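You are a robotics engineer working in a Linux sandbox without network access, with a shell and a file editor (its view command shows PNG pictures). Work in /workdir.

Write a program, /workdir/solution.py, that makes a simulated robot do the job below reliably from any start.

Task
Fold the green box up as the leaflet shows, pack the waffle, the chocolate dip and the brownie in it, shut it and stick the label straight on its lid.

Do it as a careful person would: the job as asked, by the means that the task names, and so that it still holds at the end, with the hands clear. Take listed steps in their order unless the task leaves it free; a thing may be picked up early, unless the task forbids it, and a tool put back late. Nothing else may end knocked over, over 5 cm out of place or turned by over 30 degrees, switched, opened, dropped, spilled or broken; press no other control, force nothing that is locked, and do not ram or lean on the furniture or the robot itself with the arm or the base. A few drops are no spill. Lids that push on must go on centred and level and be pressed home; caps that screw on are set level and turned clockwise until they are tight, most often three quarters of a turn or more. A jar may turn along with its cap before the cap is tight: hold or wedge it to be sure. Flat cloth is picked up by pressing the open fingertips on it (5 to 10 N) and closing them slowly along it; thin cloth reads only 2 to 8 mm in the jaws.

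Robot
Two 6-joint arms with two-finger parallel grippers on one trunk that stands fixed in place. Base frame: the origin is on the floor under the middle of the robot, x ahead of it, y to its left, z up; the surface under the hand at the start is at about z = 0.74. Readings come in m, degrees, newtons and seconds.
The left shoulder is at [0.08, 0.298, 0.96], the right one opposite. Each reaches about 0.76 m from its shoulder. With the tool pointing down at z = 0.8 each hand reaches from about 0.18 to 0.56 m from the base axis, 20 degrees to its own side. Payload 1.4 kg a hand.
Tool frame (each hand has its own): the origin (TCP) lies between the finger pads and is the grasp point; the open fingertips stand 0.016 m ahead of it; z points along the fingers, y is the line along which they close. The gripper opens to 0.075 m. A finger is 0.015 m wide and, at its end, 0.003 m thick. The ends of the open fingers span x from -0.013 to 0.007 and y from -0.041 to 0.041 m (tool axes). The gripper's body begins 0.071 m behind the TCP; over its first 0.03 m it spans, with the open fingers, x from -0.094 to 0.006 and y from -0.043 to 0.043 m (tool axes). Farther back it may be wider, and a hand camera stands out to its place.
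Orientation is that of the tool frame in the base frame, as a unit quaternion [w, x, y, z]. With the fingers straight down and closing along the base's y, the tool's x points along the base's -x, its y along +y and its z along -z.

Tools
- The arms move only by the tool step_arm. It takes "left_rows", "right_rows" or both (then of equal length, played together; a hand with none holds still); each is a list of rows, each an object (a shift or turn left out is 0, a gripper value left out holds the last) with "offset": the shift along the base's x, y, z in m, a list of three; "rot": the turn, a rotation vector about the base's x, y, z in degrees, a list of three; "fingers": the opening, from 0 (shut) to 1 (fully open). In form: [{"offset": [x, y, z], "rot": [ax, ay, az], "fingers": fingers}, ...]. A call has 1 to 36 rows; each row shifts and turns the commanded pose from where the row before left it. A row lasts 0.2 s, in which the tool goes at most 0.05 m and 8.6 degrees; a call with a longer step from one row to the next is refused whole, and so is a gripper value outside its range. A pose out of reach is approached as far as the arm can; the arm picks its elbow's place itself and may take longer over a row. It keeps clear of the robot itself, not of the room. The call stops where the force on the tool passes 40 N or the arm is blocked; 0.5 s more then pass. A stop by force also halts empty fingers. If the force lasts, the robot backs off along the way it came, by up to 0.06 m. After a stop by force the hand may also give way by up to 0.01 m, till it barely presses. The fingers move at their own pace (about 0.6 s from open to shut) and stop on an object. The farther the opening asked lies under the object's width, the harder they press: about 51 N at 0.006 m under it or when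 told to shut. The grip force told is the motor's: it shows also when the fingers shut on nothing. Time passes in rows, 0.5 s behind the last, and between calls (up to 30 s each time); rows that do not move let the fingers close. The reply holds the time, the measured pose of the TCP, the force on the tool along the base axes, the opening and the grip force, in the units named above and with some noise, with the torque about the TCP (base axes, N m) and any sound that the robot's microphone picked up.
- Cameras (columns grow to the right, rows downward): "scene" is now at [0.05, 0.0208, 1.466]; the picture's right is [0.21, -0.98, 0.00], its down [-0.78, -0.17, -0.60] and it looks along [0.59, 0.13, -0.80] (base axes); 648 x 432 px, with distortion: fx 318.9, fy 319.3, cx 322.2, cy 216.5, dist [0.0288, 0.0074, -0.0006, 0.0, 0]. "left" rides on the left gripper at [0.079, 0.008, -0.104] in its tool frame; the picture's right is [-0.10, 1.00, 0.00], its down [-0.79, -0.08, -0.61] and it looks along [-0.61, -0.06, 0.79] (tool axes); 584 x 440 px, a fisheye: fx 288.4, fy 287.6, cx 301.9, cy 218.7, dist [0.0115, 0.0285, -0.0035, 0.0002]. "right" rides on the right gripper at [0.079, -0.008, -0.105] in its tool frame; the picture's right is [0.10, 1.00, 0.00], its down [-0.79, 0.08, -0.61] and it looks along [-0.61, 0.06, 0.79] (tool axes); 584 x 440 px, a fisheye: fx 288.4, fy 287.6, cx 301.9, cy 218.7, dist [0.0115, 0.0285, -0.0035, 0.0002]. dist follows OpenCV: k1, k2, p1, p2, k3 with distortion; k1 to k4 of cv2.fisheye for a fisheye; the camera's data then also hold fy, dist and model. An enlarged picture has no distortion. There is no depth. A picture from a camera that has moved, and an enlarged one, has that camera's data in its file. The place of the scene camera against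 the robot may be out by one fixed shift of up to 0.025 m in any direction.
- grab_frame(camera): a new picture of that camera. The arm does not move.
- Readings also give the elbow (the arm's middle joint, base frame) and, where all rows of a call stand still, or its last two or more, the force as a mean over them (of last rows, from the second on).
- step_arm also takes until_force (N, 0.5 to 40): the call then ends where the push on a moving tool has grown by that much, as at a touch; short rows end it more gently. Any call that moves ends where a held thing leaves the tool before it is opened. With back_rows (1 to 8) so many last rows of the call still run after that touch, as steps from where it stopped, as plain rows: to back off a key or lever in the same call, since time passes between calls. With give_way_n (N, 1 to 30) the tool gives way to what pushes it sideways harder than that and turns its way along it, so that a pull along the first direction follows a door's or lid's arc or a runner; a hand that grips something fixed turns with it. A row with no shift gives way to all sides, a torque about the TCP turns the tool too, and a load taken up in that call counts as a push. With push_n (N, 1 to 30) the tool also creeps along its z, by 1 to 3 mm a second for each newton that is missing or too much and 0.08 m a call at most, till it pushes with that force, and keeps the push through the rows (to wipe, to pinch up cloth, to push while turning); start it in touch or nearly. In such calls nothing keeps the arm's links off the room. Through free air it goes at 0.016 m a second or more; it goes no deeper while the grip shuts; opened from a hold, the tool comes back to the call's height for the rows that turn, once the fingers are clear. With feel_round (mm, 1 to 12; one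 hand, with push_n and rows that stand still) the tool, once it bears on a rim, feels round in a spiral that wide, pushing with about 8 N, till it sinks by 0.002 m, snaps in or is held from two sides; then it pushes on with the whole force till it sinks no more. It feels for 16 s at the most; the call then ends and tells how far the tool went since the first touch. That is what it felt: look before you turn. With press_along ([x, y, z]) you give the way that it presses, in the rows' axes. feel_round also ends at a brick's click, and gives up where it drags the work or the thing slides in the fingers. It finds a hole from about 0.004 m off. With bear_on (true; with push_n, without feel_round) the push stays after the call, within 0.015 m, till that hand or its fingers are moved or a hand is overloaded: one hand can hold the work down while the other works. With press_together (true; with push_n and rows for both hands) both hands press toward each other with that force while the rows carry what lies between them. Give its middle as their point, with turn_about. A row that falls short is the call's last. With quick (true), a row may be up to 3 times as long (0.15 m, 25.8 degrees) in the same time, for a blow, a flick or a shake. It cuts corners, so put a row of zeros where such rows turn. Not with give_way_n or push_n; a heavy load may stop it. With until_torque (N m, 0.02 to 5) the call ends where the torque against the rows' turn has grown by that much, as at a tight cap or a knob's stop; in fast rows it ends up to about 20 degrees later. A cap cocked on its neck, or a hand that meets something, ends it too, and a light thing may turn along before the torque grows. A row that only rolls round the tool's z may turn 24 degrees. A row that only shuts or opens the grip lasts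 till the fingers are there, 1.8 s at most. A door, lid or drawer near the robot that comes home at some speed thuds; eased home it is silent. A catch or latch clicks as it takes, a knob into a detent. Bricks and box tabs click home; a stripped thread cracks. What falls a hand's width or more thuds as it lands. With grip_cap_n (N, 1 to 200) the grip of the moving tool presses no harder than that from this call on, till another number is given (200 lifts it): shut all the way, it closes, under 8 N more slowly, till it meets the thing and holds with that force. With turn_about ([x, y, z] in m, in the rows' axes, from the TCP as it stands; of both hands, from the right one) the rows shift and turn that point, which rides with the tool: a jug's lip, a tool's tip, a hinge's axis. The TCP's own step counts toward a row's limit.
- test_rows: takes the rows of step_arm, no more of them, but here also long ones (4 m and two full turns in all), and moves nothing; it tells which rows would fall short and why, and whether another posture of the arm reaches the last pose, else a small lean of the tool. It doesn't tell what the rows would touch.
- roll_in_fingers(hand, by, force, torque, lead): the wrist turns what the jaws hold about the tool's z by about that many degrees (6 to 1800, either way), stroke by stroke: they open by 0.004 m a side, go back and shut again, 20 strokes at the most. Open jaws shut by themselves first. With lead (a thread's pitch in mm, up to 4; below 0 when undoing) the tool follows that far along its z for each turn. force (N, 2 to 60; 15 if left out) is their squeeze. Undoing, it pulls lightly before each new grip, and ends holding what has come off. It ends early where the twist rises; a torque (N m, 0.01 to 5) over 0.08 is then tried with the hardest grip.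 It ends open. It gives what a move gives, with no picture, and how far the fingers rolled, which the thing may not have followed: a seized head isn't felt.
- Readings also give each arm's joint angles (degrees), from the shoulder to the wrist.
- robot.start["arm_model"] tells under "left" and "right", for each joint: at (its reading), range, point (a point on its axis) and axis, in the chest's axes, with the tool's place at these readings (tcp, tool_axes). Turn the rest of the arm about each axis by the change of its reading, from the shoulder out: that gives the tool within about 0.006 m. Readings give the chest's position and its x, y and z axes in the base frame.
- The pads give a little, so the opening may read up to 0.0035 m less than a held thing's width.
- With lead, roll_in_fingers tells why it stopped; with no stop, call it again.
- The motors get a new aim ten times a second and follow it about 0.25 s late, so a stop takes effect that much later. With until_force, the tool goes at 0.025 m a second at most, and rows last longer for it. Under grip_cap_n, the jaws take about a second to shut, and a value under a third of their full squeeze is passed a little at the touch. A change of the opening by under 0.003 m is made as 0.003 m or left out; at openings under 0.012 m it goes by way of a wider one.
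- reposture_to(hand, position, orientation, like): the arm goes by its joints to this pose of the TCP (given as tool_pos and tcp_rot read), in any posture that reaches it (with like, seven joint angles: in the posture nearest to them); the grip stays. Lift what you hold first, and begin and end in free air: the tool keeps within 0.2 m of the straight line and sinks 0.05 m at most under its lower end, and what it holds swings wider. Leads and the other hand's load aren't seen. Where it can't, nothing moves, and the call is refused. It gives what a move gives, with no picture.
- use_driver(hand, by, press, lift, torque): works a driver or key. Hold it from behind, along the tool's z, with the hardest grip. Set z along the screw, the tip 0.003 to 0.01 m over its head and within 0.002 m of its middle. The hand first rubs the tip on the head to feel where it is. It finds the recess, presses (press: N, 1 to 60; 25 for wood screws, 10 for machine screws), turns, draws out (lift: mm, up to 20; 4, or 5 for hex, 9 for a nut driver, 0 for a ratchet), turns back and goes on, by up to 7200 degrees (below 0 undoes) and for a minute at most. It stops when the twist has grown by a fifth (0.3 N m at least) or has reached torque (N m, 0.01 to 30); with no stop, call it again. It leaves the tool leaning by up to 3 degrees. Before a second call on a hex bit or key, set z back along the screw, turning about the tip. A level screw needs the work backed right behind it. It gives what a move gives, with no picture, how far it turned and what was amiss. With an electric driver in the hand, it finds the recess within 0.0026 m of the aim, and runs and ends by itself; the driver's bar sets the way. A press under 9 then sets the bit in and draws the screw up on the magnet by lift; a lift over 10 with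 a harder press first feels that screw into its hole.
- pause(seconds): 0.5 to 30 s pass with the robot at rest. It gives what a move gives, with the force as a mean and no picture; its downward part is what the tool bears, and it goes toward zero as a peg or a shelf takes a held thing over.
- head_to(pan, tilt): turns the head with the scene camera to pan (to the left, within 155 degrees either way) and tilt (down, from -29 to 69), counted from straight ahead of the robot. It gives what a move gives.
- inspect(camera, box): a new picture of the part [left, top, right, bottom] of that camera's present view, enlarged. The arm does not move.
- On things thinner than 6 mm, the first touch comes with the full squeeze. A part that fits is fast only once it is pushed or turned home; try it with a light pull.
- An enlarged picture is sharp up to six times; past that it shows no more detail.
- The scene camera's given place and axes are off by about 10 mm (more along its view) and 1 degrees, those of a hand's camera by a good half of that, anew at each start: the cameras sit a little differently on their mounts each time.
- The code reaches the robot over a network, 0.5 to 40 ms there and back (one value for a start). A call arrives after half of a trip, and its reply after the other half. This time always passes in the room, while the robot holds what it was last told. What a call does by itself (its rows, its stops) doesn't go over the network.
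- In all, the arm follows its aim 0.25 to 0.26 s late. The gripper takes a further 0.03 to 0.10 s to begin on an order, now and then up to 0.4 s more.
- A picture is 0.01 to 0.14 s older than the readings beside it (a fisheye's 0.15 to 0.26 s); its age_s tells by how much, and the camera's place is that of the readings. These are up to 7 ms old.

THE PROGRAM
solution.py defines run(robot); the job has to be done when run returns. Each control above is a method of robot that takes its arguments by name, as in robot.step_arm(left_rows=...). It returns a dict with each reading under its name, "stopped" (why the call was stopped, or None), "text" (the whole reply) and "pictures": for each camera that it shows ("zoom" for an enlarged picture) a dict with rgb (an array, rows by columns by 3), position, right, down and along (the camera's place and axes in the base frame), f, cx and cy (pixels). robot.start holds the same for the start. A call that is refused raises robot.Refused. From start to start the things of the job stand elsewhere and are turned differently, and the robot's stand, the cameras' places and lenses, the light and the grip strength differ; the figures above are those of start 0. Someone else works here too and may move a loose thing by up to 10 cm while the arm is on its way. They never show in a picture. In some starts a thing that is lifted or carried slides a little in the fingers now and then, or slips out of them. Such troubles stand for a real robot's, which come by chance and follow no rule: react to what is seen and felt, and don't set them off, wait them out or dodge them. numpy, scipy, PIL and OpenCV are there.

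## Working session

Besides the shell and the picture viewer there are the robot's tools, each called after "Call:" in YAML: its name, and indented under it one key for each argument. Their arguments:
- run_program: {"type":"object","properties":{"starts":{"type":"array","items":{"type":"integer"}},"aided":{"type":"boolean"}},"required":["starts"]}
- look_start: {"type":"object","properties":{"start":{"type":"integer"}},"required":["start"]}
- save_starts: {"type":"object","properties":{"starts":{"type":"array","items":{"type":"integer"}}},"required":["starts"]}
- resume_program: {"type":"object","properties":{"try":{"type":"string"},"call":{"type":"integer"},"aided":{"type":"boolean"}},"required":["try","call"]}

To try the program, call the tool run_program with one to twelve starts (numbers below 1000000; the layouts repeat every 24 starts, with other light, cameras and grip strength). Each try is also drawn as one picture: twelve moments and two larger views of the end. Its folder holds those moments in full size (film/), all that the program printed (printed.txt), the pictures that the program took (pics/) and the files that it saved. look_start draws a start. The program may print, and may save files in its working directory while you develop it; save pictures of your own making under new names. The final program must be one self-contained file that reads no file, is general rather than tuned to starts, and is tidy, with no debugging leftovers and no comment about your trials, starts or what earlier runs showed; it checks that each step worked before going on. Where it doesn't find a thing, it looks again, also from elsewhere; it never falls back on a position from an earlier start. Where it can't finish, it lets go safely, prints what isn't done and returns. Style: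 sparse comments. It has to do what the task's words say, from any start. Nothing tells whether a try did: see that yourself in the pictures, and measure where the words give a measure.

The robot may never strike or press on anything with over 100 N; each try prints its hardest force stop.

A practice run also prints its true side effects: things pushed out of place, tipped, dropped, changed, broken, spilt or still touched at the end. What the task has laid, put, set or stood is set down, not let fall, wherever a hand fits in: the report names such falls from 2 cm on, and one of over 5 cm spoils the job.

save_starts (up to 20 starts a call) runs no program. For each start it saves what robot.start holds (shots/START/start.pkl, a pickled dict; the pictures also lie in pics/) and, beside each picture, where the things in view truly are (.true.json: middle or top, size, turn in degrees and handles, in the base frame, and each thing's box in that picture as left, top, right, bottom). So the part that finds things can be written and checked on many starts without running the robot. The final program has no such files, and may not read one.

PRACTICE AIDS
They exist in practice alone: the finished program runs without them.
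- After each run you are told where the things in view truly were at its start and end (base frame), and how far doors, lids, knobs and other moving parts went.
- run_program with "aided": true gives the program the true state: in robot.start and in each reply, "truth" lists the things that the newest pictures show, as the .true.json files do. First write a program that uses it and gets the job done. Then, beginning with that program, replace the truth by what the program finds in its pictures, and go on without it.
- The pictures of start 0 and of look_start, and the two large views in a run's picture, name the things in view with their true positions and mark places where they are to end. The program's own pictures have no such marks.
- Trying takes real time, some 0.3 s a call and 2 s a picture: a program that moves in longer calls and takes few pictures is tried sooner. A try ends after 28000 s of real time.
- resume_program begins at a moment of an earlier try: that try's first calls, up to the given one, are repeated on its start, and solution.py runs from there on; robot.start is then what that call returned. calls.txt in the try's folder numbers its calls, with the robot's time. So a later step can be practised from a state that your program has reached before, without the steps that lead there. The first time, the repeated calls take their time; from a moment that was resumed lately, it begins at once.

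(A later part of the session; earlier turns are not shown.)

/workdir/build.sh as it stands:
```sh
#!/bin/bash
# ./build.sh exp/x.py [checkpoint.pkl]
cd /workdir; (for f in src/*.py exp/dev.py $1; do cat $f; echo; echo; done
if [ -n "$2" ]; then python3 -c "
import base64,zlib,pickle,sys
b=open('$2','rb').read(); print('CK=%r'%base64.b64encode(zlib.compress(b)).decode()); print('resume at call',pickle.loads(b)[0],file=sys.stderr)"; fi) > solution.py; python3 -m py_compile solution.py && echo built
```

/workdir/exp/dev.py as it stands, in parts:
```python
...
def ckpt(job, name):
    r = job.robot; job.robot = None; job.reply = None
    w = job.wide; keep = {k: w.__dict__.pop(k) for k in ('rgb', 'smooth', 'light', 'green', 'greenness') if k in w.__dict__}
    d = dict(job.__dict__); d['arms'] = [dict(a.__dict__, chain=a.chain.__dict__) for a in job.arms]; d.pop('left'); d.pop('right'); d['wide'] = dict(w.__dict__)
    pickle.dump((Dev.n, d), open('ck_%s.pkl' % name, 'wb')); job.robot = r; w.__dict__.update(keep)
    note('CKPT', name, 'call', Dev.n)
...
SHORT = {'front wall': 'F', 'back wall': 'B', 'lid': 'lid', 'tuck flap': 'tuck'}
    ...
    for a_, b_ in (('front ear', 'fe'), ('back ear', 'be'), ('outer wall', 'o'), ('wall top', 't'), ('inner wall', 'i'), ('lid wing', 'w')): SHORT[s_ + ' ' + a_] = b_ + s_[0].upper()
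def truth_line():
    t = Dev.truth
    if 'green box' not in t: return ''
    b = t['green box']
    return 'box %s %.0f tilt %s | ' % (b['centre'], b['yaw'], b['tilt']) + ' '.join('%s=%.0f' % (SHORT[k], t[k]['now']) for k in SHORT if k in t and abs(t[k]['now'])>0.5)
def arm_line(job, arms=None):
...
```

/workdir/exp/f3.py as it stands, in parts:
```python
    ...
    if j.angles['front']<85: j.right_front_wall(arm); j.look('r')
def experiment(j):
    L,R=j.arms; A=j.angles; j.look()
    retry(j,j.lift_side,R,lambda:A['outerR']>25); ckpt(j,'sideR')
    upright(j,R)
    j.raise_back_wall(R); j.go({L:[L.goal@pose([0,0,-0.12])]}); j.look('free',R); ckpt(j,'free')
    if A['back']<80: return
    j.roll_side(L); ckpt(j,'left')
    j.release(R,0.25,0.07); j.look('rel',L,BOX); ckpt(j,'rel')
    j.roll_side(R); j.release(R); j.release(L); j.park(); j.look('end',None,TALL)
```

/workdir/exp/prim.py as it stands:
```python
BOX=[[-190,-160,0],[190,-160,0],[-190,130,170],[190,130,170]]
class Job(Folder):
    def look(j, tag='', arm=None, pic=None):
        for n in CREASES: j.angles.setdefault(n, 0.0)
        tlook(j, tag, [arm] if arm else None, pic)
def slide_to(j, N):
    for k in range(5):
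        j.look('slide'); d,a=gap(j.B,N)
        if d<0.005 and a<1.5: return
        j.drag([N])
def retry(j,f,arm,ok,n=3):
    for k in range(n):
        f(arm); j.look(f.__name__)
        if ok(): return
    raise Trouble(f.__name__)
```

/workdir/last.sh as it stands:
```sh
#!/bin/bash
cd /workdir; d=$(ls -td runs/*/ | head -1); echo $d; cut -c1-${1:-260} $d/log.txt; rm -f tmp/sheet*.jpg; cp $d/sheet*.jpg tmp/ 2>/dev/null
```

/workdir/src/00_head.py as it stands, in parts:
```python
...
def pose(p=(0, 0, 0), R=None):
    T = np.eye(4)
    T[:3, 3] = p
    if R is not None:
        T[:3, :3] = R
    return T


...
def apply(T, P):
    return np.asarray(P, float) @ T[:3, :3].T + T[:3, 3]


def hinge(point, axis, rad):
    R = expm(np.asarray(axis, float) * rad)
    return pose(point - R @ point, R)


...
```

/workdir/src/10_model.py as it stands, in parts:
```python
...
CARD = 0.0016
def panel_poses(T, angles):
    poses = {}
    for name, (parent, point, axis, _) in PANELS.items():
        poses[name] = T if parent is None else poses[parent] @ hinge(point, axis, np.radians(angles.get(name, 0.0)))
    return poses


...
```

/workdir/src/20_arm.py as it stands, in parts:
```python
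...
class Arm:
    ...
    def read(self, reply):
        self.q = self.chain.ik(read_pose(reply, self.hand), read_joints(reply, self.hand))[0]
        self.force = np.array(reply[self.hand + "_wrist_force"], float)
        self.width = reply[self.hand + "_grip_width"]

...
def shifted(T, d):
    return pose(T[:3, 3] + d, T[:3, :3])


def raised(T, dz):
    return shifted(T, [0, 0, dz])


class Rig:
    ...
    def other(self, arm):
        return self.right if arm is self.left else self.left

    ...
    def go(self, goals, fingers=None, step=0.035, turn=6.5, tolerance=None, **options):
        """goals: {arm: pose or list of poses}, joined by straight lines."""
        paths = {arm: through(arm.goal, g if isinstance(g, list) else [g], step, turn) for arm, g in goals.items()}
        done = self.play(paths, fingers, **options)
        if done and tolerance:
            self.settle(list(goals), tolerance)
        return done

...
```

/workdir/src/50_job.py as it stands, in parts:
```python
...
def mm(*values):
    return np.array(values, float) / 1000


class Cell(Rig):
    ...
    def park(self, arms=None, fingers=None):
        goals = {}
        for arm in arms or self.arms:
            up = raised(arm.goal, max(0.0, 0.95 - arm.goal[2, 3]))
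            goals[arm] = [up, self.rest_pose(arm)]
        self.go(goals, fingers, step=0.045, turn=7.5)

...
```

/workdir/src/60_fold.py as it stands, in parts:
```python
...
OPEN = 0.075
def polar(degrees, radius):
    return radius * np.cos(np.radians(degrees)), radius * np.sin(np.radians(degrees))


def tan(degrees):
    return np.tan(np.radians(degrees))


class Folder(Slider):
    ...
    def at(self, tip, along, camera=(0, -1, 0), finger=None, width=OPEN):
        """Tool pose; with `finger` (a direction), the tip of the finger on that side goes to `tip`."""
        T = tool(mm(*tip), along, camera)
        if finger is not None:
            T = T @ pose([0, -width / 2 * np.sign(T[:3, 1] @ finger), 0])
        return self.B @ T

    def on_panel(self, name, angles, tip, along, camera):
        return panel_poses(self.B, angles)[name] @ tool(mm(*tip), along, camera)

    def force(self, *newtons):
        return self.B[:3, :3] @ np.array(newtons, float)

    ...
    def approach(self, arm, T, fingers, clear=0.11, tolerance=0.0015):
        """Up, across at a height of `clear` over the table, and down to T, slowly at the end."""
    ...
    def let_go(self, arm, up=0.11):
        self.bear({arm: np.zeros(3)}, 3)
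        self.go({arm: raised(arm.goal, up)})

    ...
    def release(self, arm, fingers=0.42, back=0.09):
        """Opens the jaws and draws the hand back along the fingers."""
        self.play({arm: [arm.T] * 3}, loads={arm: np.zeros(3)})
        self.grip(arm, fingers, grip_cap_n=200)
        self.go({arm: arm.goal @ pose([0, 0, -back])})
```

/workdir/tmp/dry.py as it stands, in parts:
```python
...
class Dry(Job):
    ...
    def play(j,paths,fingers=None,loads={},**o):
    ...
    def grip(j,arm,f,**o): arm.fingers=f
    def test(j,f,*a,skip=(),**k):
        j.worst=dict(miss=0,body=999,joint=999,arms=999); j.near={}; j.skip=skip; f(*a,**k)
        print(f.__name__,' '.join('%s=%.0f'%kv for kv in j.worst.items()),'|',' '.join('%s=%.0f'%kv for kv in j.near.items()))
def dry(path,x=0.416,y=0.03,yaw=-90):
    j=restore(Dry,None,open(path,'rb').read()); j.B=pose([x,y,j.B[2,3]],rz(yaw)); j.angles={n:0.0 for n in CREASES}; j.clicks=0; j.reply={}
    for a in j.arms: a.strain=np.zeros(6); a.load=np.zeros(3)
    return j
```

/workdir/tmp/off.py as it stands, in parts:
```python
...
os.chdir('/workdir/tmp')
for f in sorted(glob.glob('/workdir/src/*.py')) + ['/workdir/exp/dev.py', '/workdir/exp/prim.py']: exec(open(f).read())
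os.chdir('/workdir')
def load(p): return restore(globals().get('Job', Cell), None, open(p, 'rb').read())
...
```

```bash
cd /workdir && ./last.sh 300
```

```text
runs/050_start0/
[176]  box [0.424, 0.067, 0.741] -91 tilt 0 | F=66 feL=92 beL=93 oL=31 tL=17 feR=91 beR=94 
[183] up box [0.424, 0.067, 0.741] -91 tilt 0 | F=66 feL=92 beL=93 oL=31 tL=17 iL=1 feR=91 beR=94 oR=1 r tip [ 50.4   0.1 123.8] err [ 1.3  0.1 -1.6] F [-3.  3.  1.] w75
[185] lift_side box [0.424, 0.067, 0.741] -91 tilt 0 | F=66 feL=92 beL=93 oL=31 tL=17 feR=91 beR=94 oR=1 
[192] up box [0.424, 0.067, 0.741] -91 tilt 0 | F=66 feL=92 beL=93 oL=31 tL=17 feR=91 oR=74 tR=34 iR=10 r tip [ 54.5   0.9 126.9] err [5.4 0.9 1.5] F [-2.  3.  1.] w75
[194] lift_side box [0.424, 0.067, 0.741] -91 tilt 0 | F=66 feL=92 beL=93 oL=31 tL=17 feR=91 beR=94 tR=17 iR=1 
[194] CKPT sideR call 194
[197] righted box [0.424, 0.067, 0.741] -91 tilt 0 | F=92 feL=92 beL=93 oL=31 tL=17 feR=91 oR=34 tR=17 iR=1 r tip [ 65.4 -61.1  68.8] err [ 0.2  6.6 18.8] F [ 7. -8. 12.] w0
[199] r box [0.424, 0.067, 0.741] -91 tilt 0 | F=85 feL=92 beL=93 oL=31 tL=17 feR=91 beR=94 oR=34 tR=17 
[214] free box [0.424, 0.067, 0.741] -91 tilt 0 | F=85 B=88 lid=-2 feL=92 feR=92 beR=89 oR=34 tR=16 iR=1 wR=1 r tip [99.7  9.  40.4] err [ 2.4 -1.2 -0.7] F [ 4. -3. 23.] w2
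[214] CKPT free call 214
[221] shut box [0.424, 0.067, 0.742] -91 tilt 0 | feL=90 beL=90 oL=90 tL=70 iL=110 feR=92 beR=90 oR=34 tR=16 iR=1 l tip [-103.    -3.4   20.6] err [-9.5  2.   1.5] F [-5. -3.  6.] w17
[225] TEXT ['heard: click, click']
[226] down 2 box [0.424, 0.067, 0.741] -91 tilt 0 | feL=90 beL=90 oL=90 tL=80 iL=100 feR=92 beR=90 oR=34 tR=16 iR=1 l tip [-100.5   -3.8   18.8] err [-0.5  1.2 -3.2] F [ 2.  1. 13.] w9
[229] down 2 box [0.424, 0.067, 0.741] -91 tilt 0 | feL=90 beL=90 oL=90 tL=80 iL=100 feR=92 beR=90 oR=34 tR=16 iR=1 l tip [-100.4   -5.2   16.8] err [-0.4 -0.2 -5.2] F [ 2.  2. 23.] w9
[231] CKPT left call 231
[235] rel box [0.424, 0.067, 0.742] -92 tilt 0 | feL=90 beL=90 oL=90 tL=80 iL=100 feR=91 beR=90 oR=33 tR=16 iR=1 l tip [-100.6   -3.4   19. ] err [-0.2  1.8  2.2] F [ 0. -1. 12.] w9
[235] CKPT rel call 235
[242] shut box [0.424, 0.071, 0.742] -92 tilt 0 | feL=90 beL=90 oL=90 tL=80 iL=100 feR=90 beR=90 oR=90 tR=73 iR=108 r tip [103.1   0.2  22.3] err [5.3 4.3 3.1] F [ 5. -1.  6.] w17
[244] TEXT ['heard: click, click']
[247] down 0 box [0.423, 0.071, 0.741] -92 tilt 0 | feL=90 beL=90 oL=90 tL=81 iL=100 feR=90 beR=90 oR=90 tR=79 iR=101 r tip [99.8 -1.6 20.1] err [-0.2  3.1 -1.9] F [-1.  1. 15.] w9
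[250] down 0 box [0.423, 0.071, 0.741] -92 tilt 0 | feL=90 beL=90 oL=90 tL=81 iL=100 feR=90 beR=90 oR=90 tR=79 iR=101 r tip [99.7 -3.2 18.8] err [-0.3  1.5 -3.2] F [-2.  2. 24.] w9
[253] down 0 box [0.423, 0.071, 0.741] -92 tilt 0 | feL=90 beL=90 oL=90 tL=81 iL=100 feR=90 beR=90 oR=90 tR=79 iR=101 r tip [100.2  -4.2  15.2] err [ 0.2  0.4 -6.8] F [-1.  1. 28.] w9
[263] end box [0.427, 0.072, 0.741] -92 tilt 0 | feL=90 beL=90 oL=90 tL=80 iL=99 
[263] CKPT end call 263
```

View /workdir/runs/050_start0/film.png

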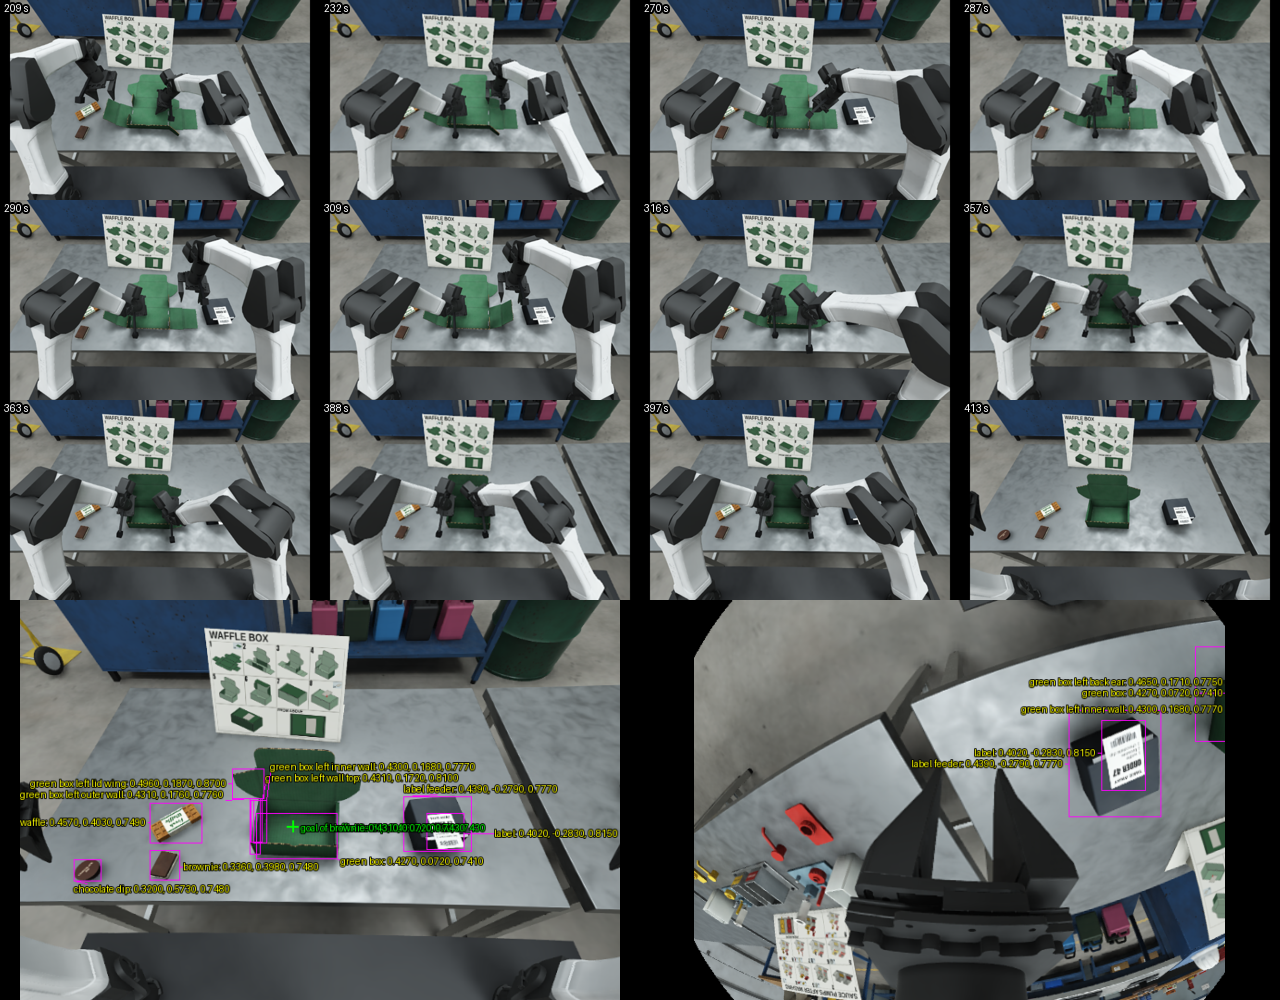

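```bash
cd /workdir && cp -r src src_bak_050; ls runs/050_start0/pics | tail -3
```

```text
295_scene.png
305_zoom.json
305_zoom.png
```

```bash
cd /workdir
cat > src/70_lid.py <<'EOF'
# ---------------------------------------------------------------- shutting the lid

class Shutter(Folder):
    def spot(self, name, point, **angles):
        """A point of a panel, in the box frame, with some creases at other angles than they are now."""
        return apply(panel_poses(np.eye(4), {**self.angles, **angles})[name], mm(*point)) * 1000

    def hold_side(self, arm):
        T = self.at((arm.side * 99.5, -22, 45), (0, tan(42), -1))
        self.approach(arm, T, 0.42, clear=0.1)
        self.grip(arm, 0.0, grip_cap_n=35)
        self.play({arm: [arm.T] * 4}, loads={arm: [0, 0, -16]})

    def crease_wing(self, arm):
        s, holder = arm.side, self.other(arm)
        hold = holder.load.copy()

        def tip(w, off=5, radius=41):
            c, n = polar(w, 1)
            out, front = np.interp(w, [0, 90, 170], [35, 32, 15]), np.interp(w, [0, 60, 90, 140], [5, 15, 28, 50])
            p = self.spot("lid", (s * (92.2 + radius * c + off * n), 189, radius * n - off * c))
            return self.at(p, (-s * tan(out), tan(front), -1))

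        first = self.angles["wing" + "LR"[s > 0]] - 8
        start = tip(first, off=16)
        self.approach(arm, shifted(start, self.force(s * 0.04, 0, 0.04)), 0.0, clear=0.2, tolerance=None)
        self.go({arm: start}, step=0.015, tolerance=0.003)
        for last, newtons in ((30, 2.5), (60, 3), (90, 3), (120, 3), (150, 3.5), (180, 4.5)):
            if last > first:
                c, n = polar(last, newtons)
                push = self.force(-s * n, -c, 0)
                self.go({arm: [tip(w) for w in np.linspace(first, last, int(last - first) // 10 + 2)]}, step=0.01,
                        loads={arm: push, holder: hold - 0.5 * push})
                first = last
                self.look("wing %d" % last, arm)
        self.go({arm: [tip(160), tip(130, 6, 48), tip(100, 8, 58), tip(80, 15, 75)]}, step=0.015,
                loads={arm: np.zeros(3), holder: hold})

    def shut_lid(self):
        finger, anvil = self.left, self.right

        def on_tuck(lid, tuck, lean, depth=48, off=4):
            return self.at(self.spot("tuck", (-15, 249.1 + depth, -CARD * 1000 - off), lid=lid, tuck=tuck), (0, tan(lean), -1), (-1, 0, 0))

        def hook(lid):
            lean, past = np.interp(lid, [0, 55], [42, 22]), np.interp(lid, [0, 30, 55], [22, 18, 12])
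            edge = self.at(self.spot("tuck", (-15, 311, 0), lid=lid, tuck=0), (0, tan(lean), -1), (-1, 0, 0))
            return edge @ pose(mm(0, (3 + past / 4) * np.sign(edge[2, 1]), past))

        def on_lid(lid, radius=45):
            return self.at(self.spot("lid", (5, 129.7 + radius, -CARD * 1000 - 2), lid=lid), (-tan(33), 0, -1), (1, 0, 0))

        self.approach(finger, raised(hook(0), 0.004), 0.0, clear=0.28, tolerance=None)
        for lid, forward, down in ((0, 0.5, 5), (12, 1.5, 6), (25, 0.5, 4), (40, 0, 2.5), (58, 0, 2)):
            self.go({finger: hook(lid)}, step=0.008, loads={finger: self.force(0, -forward, -down)})
            self.look("hook %d" % lid, finger)
        self.approach(anvil, raised(on_lid(58), 0.008), 0.0, clear=0.17)
        self.go({anvil: [on_lid(a) for a in (60, 70, 80, 90)], finger: [on_tuck(a, 0, 22, off=8) for a in (65, 75, 85, 90)]},
                step=0.008, loads={anvil: [0, 0, -9], finger: np.zeros(3)})
        self.look("landed", anvil)
        for lid, tuck, lean in ((89, 25, 22), (87, 50, 22), (83, 68, 22), (74, 85, 22), (64, 98, 22), (55, 105, 22), (55, 116, 22)):
            c, n = polar(lid + tuck - 90, 6)
            push = self.force(0, n, -c)
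            self.go({anvil: on_lid(lid), finger: on_tuck(lid, tuck, lean, 46)}, step=0.006,
                    loads={finger: push, anvil: [*(-0.7 * push[:2]), -7]})
            self.look("tuck %d %d" % (lid, tuck), finger)
        self.go({anvil: on_lid(70), finger: on_tuck(70, 108, 22, 30)}, step=0.004, loads={anvil: self.force(0, -2, -9), finger: self.force(0, 4, -1)})
        self.look("entered", finger)
        self.go({finger: shifted(finger.goal, self.force(0, -0.04, 0.03))}, step=0.012, loads={finger: np.zeros(3), anvil: [0, 0, -9]})
        self.go({anvil: [on_lid(80), on_lid(91)]}, step=0.004, loads={anvil: [0, 0, -16]})
        self.look("pressed", anvil)
        self.let_go(anvil, 0.08)
EOF
sed -i 's/^class Job(Folder):/class Job(Shutter):/' exp/prim.py
cat > tmp/r4.py <<'EOF'
exec(open('/workdir/tmp/dry.py').read())
for x,y,yaw in ((0.42,0.07,-90),(0.42,0.0,-90),(0.42,0.12,-85)):
    j=dry('runs/050_start0/ck_end.pkl',x,y,yaw); L,R=j.arms; print(x,y,yaw)
    j.angles.update(front=88,back=88,fearL=90,fearR=90,bearL=90,bearR=90,outerL=90,outerR=90,topL=80,topR=80,innerL=100,innerR=100)
    j.test(j.hold_side,R); j.test(j.crease_wing,L,skip=['wingL']); j.angles['wingL']=92
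    j.test(j.release,R); j.test(j.hold_side,L); j.test(j.crease_wing,R,skip=['wingR']); j.angles['wingR']=92; j.test(j.release,L); j.park([R])
    j.test(j.shut_lid,skip=['lid','tuck','wingL','wingR'])
EOF
python3 tmp/r4.py
```

```text
0.42 0.07 -90
hold_side miss=0 body=48 joint=11 arms=403 | r.f/fearR=-1 r.f/outerR=-1 r.f/topR=-1 r.f/innerR=0 r.f/front=9
crease_wing miss=0 body=97 joint=3 arms=73 | l.f/lid=4 l.f/tuck=13
release miss=0 body=20 joint=53 arms=129 | r.f/front=9 r.f/fearR=-1 r.f/outerR=-1 r.f/topR=-0 r.f/innerR=-0
hold_side miss=0 body=78 joint=32 arms=77 | l.f/topL=-1 l.f/innerL=0 l.f/fearL=-1 l.f/outerL=-1 l.f/front=9
crease_wing miss=0 body=47 joint=17 arms=72 | r.f/lid=4 r.f/tuck=13
release miss=0 body=23 joint=28 arms=131 | l.f/front=9 l.f/fearL=-1 l.f/outerL=-1 l.f/topL=-1 l.f/innerL=-0
shut_lid miss=0 body=54 joint=11 arms=7 | l.f/front=3
0.42 0.0 -90
hold_side miss=0 body=52 joint=11 arms=477 | r.f/outerR=-1 r.f/topR=-1 r.f/innerR=0 r.f/fearR=-1 r.f/front=9
crease_wing miss=0 body=104 joint=11 arms=73 | l.f/lid=4 l.f/tuck=13
release miss=0 body=21 joint=39 arms=127 | r.f/front=9 r.f/fearR=-1 r.f/outerR=-1 r.f/topR=-1 r.f/innerR=-0
hold_side miss=0 body=79 joint=43 arms=72 | l.f/topL=-1 l.f/innerL=0 l.f/fearL=-1 l.f/outerL=-1 l.f/front=9
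crease_wing miss=0 body=46 joint=12 arms=71 | r.f/lid=4 r.f/tuck=13
release miss=0 body=24 joint=39 arms=132 | l.f/front=9 l.f/fearL=-1 l.f/outerL=-1 l.f/topL=-1 l.f/innerL=-0
shut_lid miss=0 body=53 joint=11 arms=2 | l.f/front=3
0.42 0.12 -85
hold_side miss=0 body=48 joint=11 arms=363 | r.f/fearR=-1 r.f/outerR=-1 r.f/topR=-1 r.f/innerR=0 r.f/front=9
crease_wing miss=0 body=78 joint=5 arms=73 | l.f/lid=4 l.f/tuck=13
release miss=0 body=29 joint=56 arms=131 | r.f/front=9 r.f/fearR=-1 r.f/outerR=-1 r.f/topR=-0 r.f/innerR=-0
hold_side miss=0 body=56 joint=27 arms=80 | l.f/topL=-1 l.f/innerL=-0 l.f/fearL=-1 l.f/outerL=-1 l.f/front=9
crease_wing miss=316 body=48 joint=0 arms=81 | r.f/lid=4 r.f/tuck=13
release miss=0 body=23 joint=23 arms=206 | l.f/front=9 l.f/fearL=-0 l.f/outerL=-1 l.f/topL=-1 l.f/innerL=-0
shut_lid miss=414 body=56 joint=0 arms=68 | l.f/front=3
```

```bash
cd /workdir && cat > exp/h1.py <<'EOF'
TALL=[[-190,-160,0],[190,-160,0],[-190,130,260],[190,130,260]]
def experiment(j):
    L,R=j.arms; A=j.angles; A.update(outerR=90,topR=80,innerR=100,fearR=90,bearR=90,front=87,back=88); j.look()
    j.hold_side(R); j.look('held',R,TALL); j.crease_wing(L); j.look('wingL',L,TALL); j.park([L]); j.release(R); j.park([R]); j.look('x'); ckpt(j,'wingL')
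    if A['wingL']<70: return
    j.hold_side(L); j.look('held',L); j.crease_wing(R); j.look('wingR',R,TALL); j.park([R]); j.release(L); j.park([L]); j.look('wings',None,TALL); ckpt(j,'wings')
    if A['wingR']<70: return
    j.shut_lid(); j.park(); j.look('end',None,TALL)
EOF
python3 - <<'EOF'
p='/workdir/exp/dev.py'; s=open(p).read()
s=s.replace("for k in SHORT if k in t and abs(t[k]['now'])>0.5)","for k in SHORT if k in t and abs(t[k]['now'])>0.5 and (SHORT[k] in SHOW or not SHOW))").replace("def truth_line():","SHOW = []\ndef truth_line():")
open(p,'w').write(s)
EOF
sed -i "s/^def experiment(j):/SHOW+='F B lid tuck wL wR'.split()\ndef experiment(j):/" exp/h1.py
./build.sh "exp/prim.py exp/h1.py" runs/050_start0/ck_end.pkl
```

```text
builtresume at call 263
```

Call:
resume_program:
  try: "runs/050_start0"
  call: 263
  aided: true

```text
start 0: the program ran to its end; ended at 453 s after 29 calls; force stops 0; side effects: none; picture: runs/051_start0/film.png
truly, at the start (base frame, m): green box middle [0.432, 0.085, 0.741], turned -76.0 degrees; waffle middle [0.457, 0.403, 0.749], turned 129.0 degrees; green box inside top [0.435, 0.086, 0.743], turned -76.0 degrees; chocolate dip middle [0.32, 0.573, 0.748], turned -28.0 degrees; brownie middle [0.336, 0.398, 0.748], turned 170.0 degrees; label middle [0.402, -0.283, 0.815], turned -84.0 degrees; label feeder middle [0.439, -0.279, 0.777], turned -84.0 degrees; green box left inner wall middle [0.379, 0.29, 0.741], turned to 0.0 degrees (shut 90.0, open 0.0); green box left front ear middle [0.309, 0.185, 0.741], turned to -0.0 degrees (shut 90.0, open 0.0); green box left wall top middle [0.388, 0.255, 0.741], turned to 0.0 degrees (shut 90.0, open 0.0); green box left outer wall middle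 [0.397, 0.219, 0.741], turned to 0.0 degrees (shut 90.0, open 0.0); green box left back ear middle [0.491, 0.233, 0.741], turned to 0.0 degrees (shut 90.0, open 0.0); green box front wall middle [0.339, 0.062, 0.741], turned to 0.0 degrees (shut 90.0, open 0.0); green box right inner wall middle [0.485, -0.119, 0.741], turned to 0.0 degrees (shut 90.0, open 0.0); green box back wall middle [0.524, 0.109, 0.741], turned to -0.0 degrees (shut 90.0, open 0.0); green box right front ear middle [0.372, -0.062, 0.741], turned to -0.0 degrees (shut 90.0, open 0.0)
truly, at the end (base frame, m): green box middle [0.429, 0.071, 0.741], turned -91.0 degrees; waffle middle [0.457, 0.403, 0.749], turned 129.0 degrees; green box inside top [0.433, 0.071, 0.743], turned -91.0 degrees; chocolate dip middle [0.32, 0.573, 0.748], turned -28.0 degrees; brownie middle [0.336, 0.398, 0.748], turned 170.0 degrees; label middle [0.402, -0.283, 0.815], turned -84.0 degrees; label feeder middle [0.439, -0.279, 0.777], turned -84.0 degrees; green box left lid wing middle [0.478, 0.188, 0.869], turned to 0.4 degrees (shut 90.0, open 0.0); green box left wall top middle [0.431, 0.171, 0.81], turned to 85.4 degrees (shut 90.0, open 0.0); green box left front ear middle [0.396, 0.172, 0.774], turned to 89.5 degrees (shut 90.0, open 0.0); green box left outer wall middle [0.431, 0.174, 0.776], turned to 89.6 degrees (shut 90.0, open 0.0); green box left inner wall middle [0.43, 0.167, 0.777], turned to 94.0 degrees (shut 90.0, open 0.0); green box left back ear middle [0.464, 0.171, 0.774], turned to 89.6 degrees (shut 90.0, open 0.0)
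truly, parts that move: green box left inner wall turns from 90 (shut) to 0 (open) degrees: 0 at the start, 0 to 110.5 on the way, 94 at the end; green box left front ear turns from 90 (shut) to 0 (open) degrees: -0 at the start, -0 to 91.9 on the way, 89.5 at the end; green box left wall top turns from 90 (shut) to 0 (open) degrees: 0 at the start, 0 to 96.1 on the way, 85.4 at the end; green box left outer wall turns from 90 (shut) to 0 (open) degrees: 0 at the start, 0 to 90.4 on the way, 89.6 at the end; green box left back ear turns from 90 (shut) to 0 (open) degrees: 0 at the start, 0 to 93.1 on the way, 89.6 at the end; green box front wall turns from 90 (shut) to 0 (open) degrees: 0 at the start, 0 to 92.2 on the way, 89.4 at the end; green box right inner wall turns from 90 (shut) to 0 (open) degrees: 0 at the start, 0 to 107.5 on the way, 95.3 at the end; green box back wall turns from 90 (shut) to 0 (open) degrees: -0 at the start, -0 to 91.1 on the way, 91 at the end
```

```bash
cd /workdir && ./last.sh 300
```

```text
runs/051_start0/
[264]  box [0.427, 0.072, 0.741] -92 tilt 0 |  
[269] held box [0.427, 0.075, 0.742] -92 tilt 0 | F=89 B=89 lid=-1 wR=1 r tip [ 98.5 -23.5  42.8] err [-1.2 -1.5 -1.1] F [-1. -1. 21.] w9
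[274] wing 30 box [0.425, 0.075, 0.741] -91 tilt 0 | F=89 wL=10 wR=1 l tip [-125.2   51.3  128.3] err [ 3.2 -2.   0.4] F [-1.  7. -0.] w0
[276] wing 60 box [0.422, 0.076, 0.741] -90 tilt 0 | F=89 wL=11 wR=1 l tip [-112.8   44.3  133.5] err [2.7 8.5 5.1] F [-2.  5.  1.] w0
[278] wing 90 box [0.421, 0.077, 0.742] -89 tilt 0 | F=89 lid=22 wL=11 wR=1 l tip [-96.3  35.9 135.3] err [0.2 9.2 6.6] F [-3.  5.  1.] w0
[280] wing 120 box [0.42, 0.077, 0.744] -89 tilt 2 | F=89 lid=29 wL=11 l tip [-84.5  35.8 140.1] err [-8.5 29.2 30.1] F [-9.  2.  6.] w0
[282] wing 150 box [0.433, 0.068, 0.75] -94 tilt 5 | F=89 lid=30 wL=2 wR=-1 l tip [-95.8  41.5 161.8] err [-28.2  47.9  53.4] F [-14.  -5.   8.] w0
[284] wing 180 box [0.436, 0.065, 0.745] -96 tilt 2 | F=89 lid=11 tuck=-2 wL=1 wR=-1 l tip [-94.2  70.9 165.8] err [-39.5  45.7  48. ] F [-8. -4.  5.] w0
[286] wingL box [0.428, 0.068, 0.742] -91 tilt 0 | F=89 wL=13 wR=-1 l tip [-126.8    8.2  124.6] err [-6.8 26.4 11.1] F [-1. -0.  2.] w0
[292] x box [0.429, 0.071, 0.741] -91 tilt 0 |  
[292] CKPT wingL call 292
[292] CKPT end call 292
```

```bash
cd /workdir && python3 - <<'EOF'
p='src/70_lid.py'; s=open(p).read()
a=s.index("    def crease_wing"); b=s.index("    def shut_lid")
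s=s[:a]+'''    def swing_wing(self, arm):
        """Pinches a wing and turns it about its crease, which puts no load on the lid's hinge."""
        s, name = arm.side, "wing" + "LR"[arm.side > 0]

        def pinch(w):
            return self.on_panel(name, {**self.angles, name: w}, (s * 121, 196, -0.8), (-s * tan(55), -1, 0), (s, 0, 0))

        first = self.angles[name]
        self.approach(arm, pinch(first) @ pose(mm(0, 0, -50)), 0.45, clear=0.19, tolerance=None)
        self.go({arm: pinch(first)}, step=0.012, tolerance=0.002)
        self.grip(arm, 0.0, grip_cap_n=35)
        self.look("pinched", arm)
        self.go({arm: [pinch(w) for w in np.linspace(first, 105, 8)[1:]]}, turn=5)
        self.look("swung", arm)
        self.go({arm: [pinch(w) for w in (90, 75, 60)]})
        self.grip(arm, 0.45, grip_cap_n=200)
        self.go({arm: arm.goal @ pose(mm(0, 0, -55))})

    def squeeze_wing(self, arm):
        """One finger pushes the wing past square; the jaws then press it flat on the lid."""
        s, holder, width = arm.side, self.other(arm), 0.068
        hold = holder.load.copy()

        def jaws(u):
            return self.on_panel("lid", self.angles, (s * u, 196, 5), (-s * tan(55), -1, 0), (s, 0, 0))

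        self.approach(arm, jaws(150), width / OPEN, clear=0.19, tolerance=0.002)
        for u, newtons in ((105, 2), (85, 4.5), (62, 5)):
            push = self.force(-s * newtons, 0, 0)
            self.go({arm: jaws(u)}, step=0.008, loads={arm: push, holder: hold - 0.5 * push})
        self.look("past", arm)
        self.grip(arm, 0.0, grip_cap_n=35)
        self.look("squeezed", arm)
        self.play({arm: [arm.T] * 3}, loads={arm: np.zeros(3), holder: hold})
        self.grip(arm, 1.0, grip_cap_n=200)
        self.go({arm: jaws(160)}, step=0.015)

'''+s[b:]
open(p,'w').write(s)
p='exp/h1.py'; s=open(p).read()
for a in 'LR': s=s.replace("j.crease_wing(%s);"%a,"j.swing_wing(%s); j.look('sw',%s,TALL); j.squeeze_wing(%s);"%(a,a,a))
open(p,'w').write(s)
p='tmp/r4.py'; s=open(p).read()
for a in 'LR': s=s.replace("j.test(j.crease_wing,%s,skip=['wing%s']);"%(a,a),"j.test(j.swing_wing,%s,skip=['wing%s']); j.angles['wing%s']=55; j.test(j.squeeze_wing,%s,skip=['wing%s']);"%((a,)*5))
s=s.replace(",(0.42,0.12,-85)","")
open(p,'w').write(s)
EOF
python3 tmp/r4.py | grep -v "^release\|^hold"; ./build.sh "exp/prim.py exp/h1.py" runs/050_start0/ck_end.pkl
```

```text
0.42 0.07 -90
swing_wing miss=0 body=80 joint=2 arms=49 | 
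squeeze_wing miss=0 body=93 joint=6 arms=118 | l.body/tuck=11 l.f/lid=-1 l.f/tuck=5
swing_wing miss=0 body=44 joint=33 arms=41 | 
squeeze_wing miss=0 body=118 joint=34 arms=122 | r.body/tuck=11 r.f/lid=-1 r.f/tuck=6
shut_lid miss=0 body=54 joint=11 arms=7 | l.f/front=3
0.42 0.0 -90
swing_wing miss=0 body=88 joint=11 arms=45 | 
squeeze_wing miss=0 body=99 joint=22 arms=116 | l.body/tuck=11 l.f/lid=-1 l.f/tuck=5
swing_wing miss=0 body=43 joint=18 arms=42 | 
squeeze_wing miss=0 body=97 joint=22 arms=123 | r.body/tuck=11 r.f/lid=-1 r.f/tuck=5
shut_lid miss=0 body=53 joint=11 arms=2 | l.f/front=3
builtresume at call 263
```

Call:
resume_program:
  try: "runs/050_start0"
  call: 263
  aided: true

```text
start 0: the program ran to its end; ended at 463 s after 31 calls; force stops 0; side effects: waffle box right side is still touched; waffle box right inner is still touched; picture: runs/052_start0/film.png
truly, at the start (base frame, m): green box middle [0.432, 0.085, 0.741], turned -76.0 degrees; waffle middle [0.457, 0.403, 0.749], turned 129.0 degrees; green box inside top [0.435, 0.086, 0.743], turned -76.0 degrees; chocolate dip middle [0.32, 0.573, 0.748], turned -28.0 degrees; brownie middle [0.336, 0.398, 0.748], turned 170.0 degrees; label middle [0.402, -0.283, 0.815], turned -84.0 degrees; label feeder middle [0.439, -0.279, 0.777], turned -84.0 degrees; green box left inner wall middle [0.379, 0.29, 0.741], turned to 0.0 degrees (shut 90.0, open 0.0); green box left front ear middle [0.309, 0.185, 0.741], turned to -0.0 degrees (shut 90.0, open 0.0); green box left wall top middle [0.388, 0.255, 0.741], turned to 0.0 degrees (shut 90.0, open 0.0); green box left outer wall middle [0.397, 0.219, 0.741], turned to 0.0 degrees (shut 90.0, open 0.0); green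 box left back ear middle [0.491, 0.233, 0.741], turned to 0.0 degrees (shut 90.0, open 0.0); green box front wall middle [0.339, 0.062, 0.741], turned to 0.0 degrees (shut 90.0, open 0.0); green box right inner wall middle [0.485, -0.119, 0.741], turned to 0.0 degrees (shut 90.0, open 0.0); green box back wall middle [0.524, 0.109, 0.741], turned to -0.0 degrees (shut 90.0, open 0.0); green box right front ear middle [0.372, -0.062, 0.741], turned to -0.0 degrees (shut 90.0, open 0.0)
truly, at the end (base frame, m): green box middle [0.43, 0.076, 0.742], turned -94.0 degrees; waffle middle [0.457, 0.403, 0.749], turned 129.0 degrees; green box inside top [0.434, 0.076, 0.743], turned -94.0 degrees; chocolate dip middle [0.32, 0.573, 0.748], turned -28.0 degrees; brownie middle [0.336, 0.398, 0.748], turned 170.0 degrees; label middle [0.402, -0.283, 0.815], turned -84.0 degrees; green box right front ear middle [0.389, -0.022, 0.774], turned to 89.6 degrees (shut 90.0, open 0.0); green box right wall top middle [0.423, -0.024, 0.81], turned to 79.9 degrees (shut 90.0, open 0.0); green box right inner wall middle [0.424, -0.021, 0.777], turned to 100.4 degrees (shut 90.0, open 0.0); green box right outer wall middle [0.423, -0.027, 0.776], turned to 89.7 degrees (shut 90.0, open 0.0); green box left lid wing middle [0.478, 0.176, 0.871], turned to 64.5 degrees (shut 90.0, open 0.0); green box front wall middle [0.368, 0.08, 0.775], turned to 89.4 degrees (shut 90.0, open 0.0); green box right lid wing middle [0.487, -0.045, 0.87], turned to 0.7 degrees (shut 90.0, open 0.0); green box left wall top middle [0.436, 0.176, 0.81], turned to 80.5 degrees (shut 90.0, open 0.0); green box back wall middle [0.492, 0.072, 0.776], turned to 89.0 degrees (shut 90.0, open 0.0); green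 box left outer wall middle [0.436, 0.179, 0.776], turned to 89.7 degrees (shut 90.0, open 0.0)
truly, parts that move: green box left inner wall turns from 90 (shut) to 0 (open) degrees: 0 at the start, 0 to 98.9 on the way, 98.9 at the end; green box left front ear turns from 90 (shut) to 0 (open) degrees: -0 at the start, -0 to -0 on the way, -0 at the end; green box left wall top turns from 90 (shut) to 0 (open) degrees: 0 at the start, 0 to 80.5 on the way, 80.5 at the end; green box left outer wall turns from 90 (shut) to 0 (open) degrees: 0 at the start, 0 to 89.7 on the way, 89.7 at the end; green box left back ear turns from 90 (shut) to 0 (open) degrees: 0 at the start, 0 to 89.6 on the way, 89.6 at the end; green box front wall turns from 90 (shut) to 0 (open) degrees: 0 at the start, 0 to 89.4 on the way, 89.4 at the end; green box right inner wall turns from 90 (shut) to 0 (open) degrees: 0 at the start, 0 to 100.7 on the way, 100.4 at the end; green box back wall turns from 90 (shut) to 0 (open) degrees: -0 at the start, -0 to 89.2 on the way, 89 at the end
```

```bash
cd /workdir && ./last.sh 300
```

```text
runs/052_start0/
[264]  box [0.427, 0.072, 0.741] -92 tilt 0 |  
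[268] held box [0.427, 0.074, 0.741] -92 tilt 0 | F=89 B=89 lid=-1 wR=1 r tip [ 97.3 -23.   44. ] err [-2.4 -0.9 -0.1] F [ 1.  2. 17.] w9
[274] pinched box [0.427, 0.074, 0.742] -92 tilt 0 | F=89 wR=1 l tip [-120.2   64.1  134.6] err [ 0.8 -1.5  0.3] F [-1.  2.  0.] w2
[276] swung box [0.427, 0.074, 0.741] -92 tilt 0 | F=89 lid=-1 wL=103 l tip [-86.2  37.3 136.2] err [-0.7  0.6  0.9] F [-2. -5.  2.] w2
[280] sw box [0.427, 0.074, 0.741] -92 tilt 0 | F=89 B=89 lid=-1 wL=51 wR=1 l tip [-131.3   10.3  178.2] err [-1.4  8.2 10.4] F [0. 2. 1.] w33
[288] past box [0.427, 0.074, 0.741] -92 tilt 0 | F=89 lid=-2 wL=127 wR=1 l tip [-47.   51.1 138.2] err [15.  -8.4  3.7] F [-2.  5. -1.] w68
[290] squeezed box [0.43, 0.076, 0.742] -94 tilt 0 | F=89 lid=-3 tuck=-1 wL=147 wR=1 l tip [-43.8  52.1 140.1] err [17.9 -2.6  5.6] F [ 1.  5. -0.] w35
[294] wingL box [0.43, 0.076, 0.742] -94 tilt 0 | F=89 B=89 wL=64 wR=1 l tip [-162.1   69.9  135.7] err [-2.1  7.   1.1] F [ 0. -2. -0.] w75
[294] Traceback (most recent call last):
  File "solution.py", line 1171, in run
    experiment(job)
    ~~~~~~~~~~^^^^^
  File "solution.py", line 1229, in experiment
    j.hold_side(R); j.look('held',R,TALL); j.swing_wing(L); j.look('sw',L,TALL); j.squeeze_wing(L); j.look('wingL',L,TALL); j.park([L]); j.release(R); j.park([R]); j.look('x'); ckpt(j,'wingL')
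                                                                                                                            ~~~~~~^^^^^
  File "solution.py", line 664, in park
    self.go(goals, fingers, step=0.045, turn=7.5)
    ~~~~~~~^^^^^^^^^^^^^^^^^^^^^^^^^^^^^^^^^^^^^^
  File "solution.py", line 495, in go
    done = self.play(paths, fingers, **options)
  File "solution.py", line 474, in play
    steps = [arm.step_to(T, load, ease) for T, load in zip(path, ramp)]
             ~~~~~~~~~~~^^^^^^^^^^^^^^^
  File "solution.py", line 356, in step_to
    raise Trouble("a place is out of the %s arm's reach" % self.hand)
<run_path>.Trouble: a place is out of the left arm's reach

[294] CKPT end call 294
```

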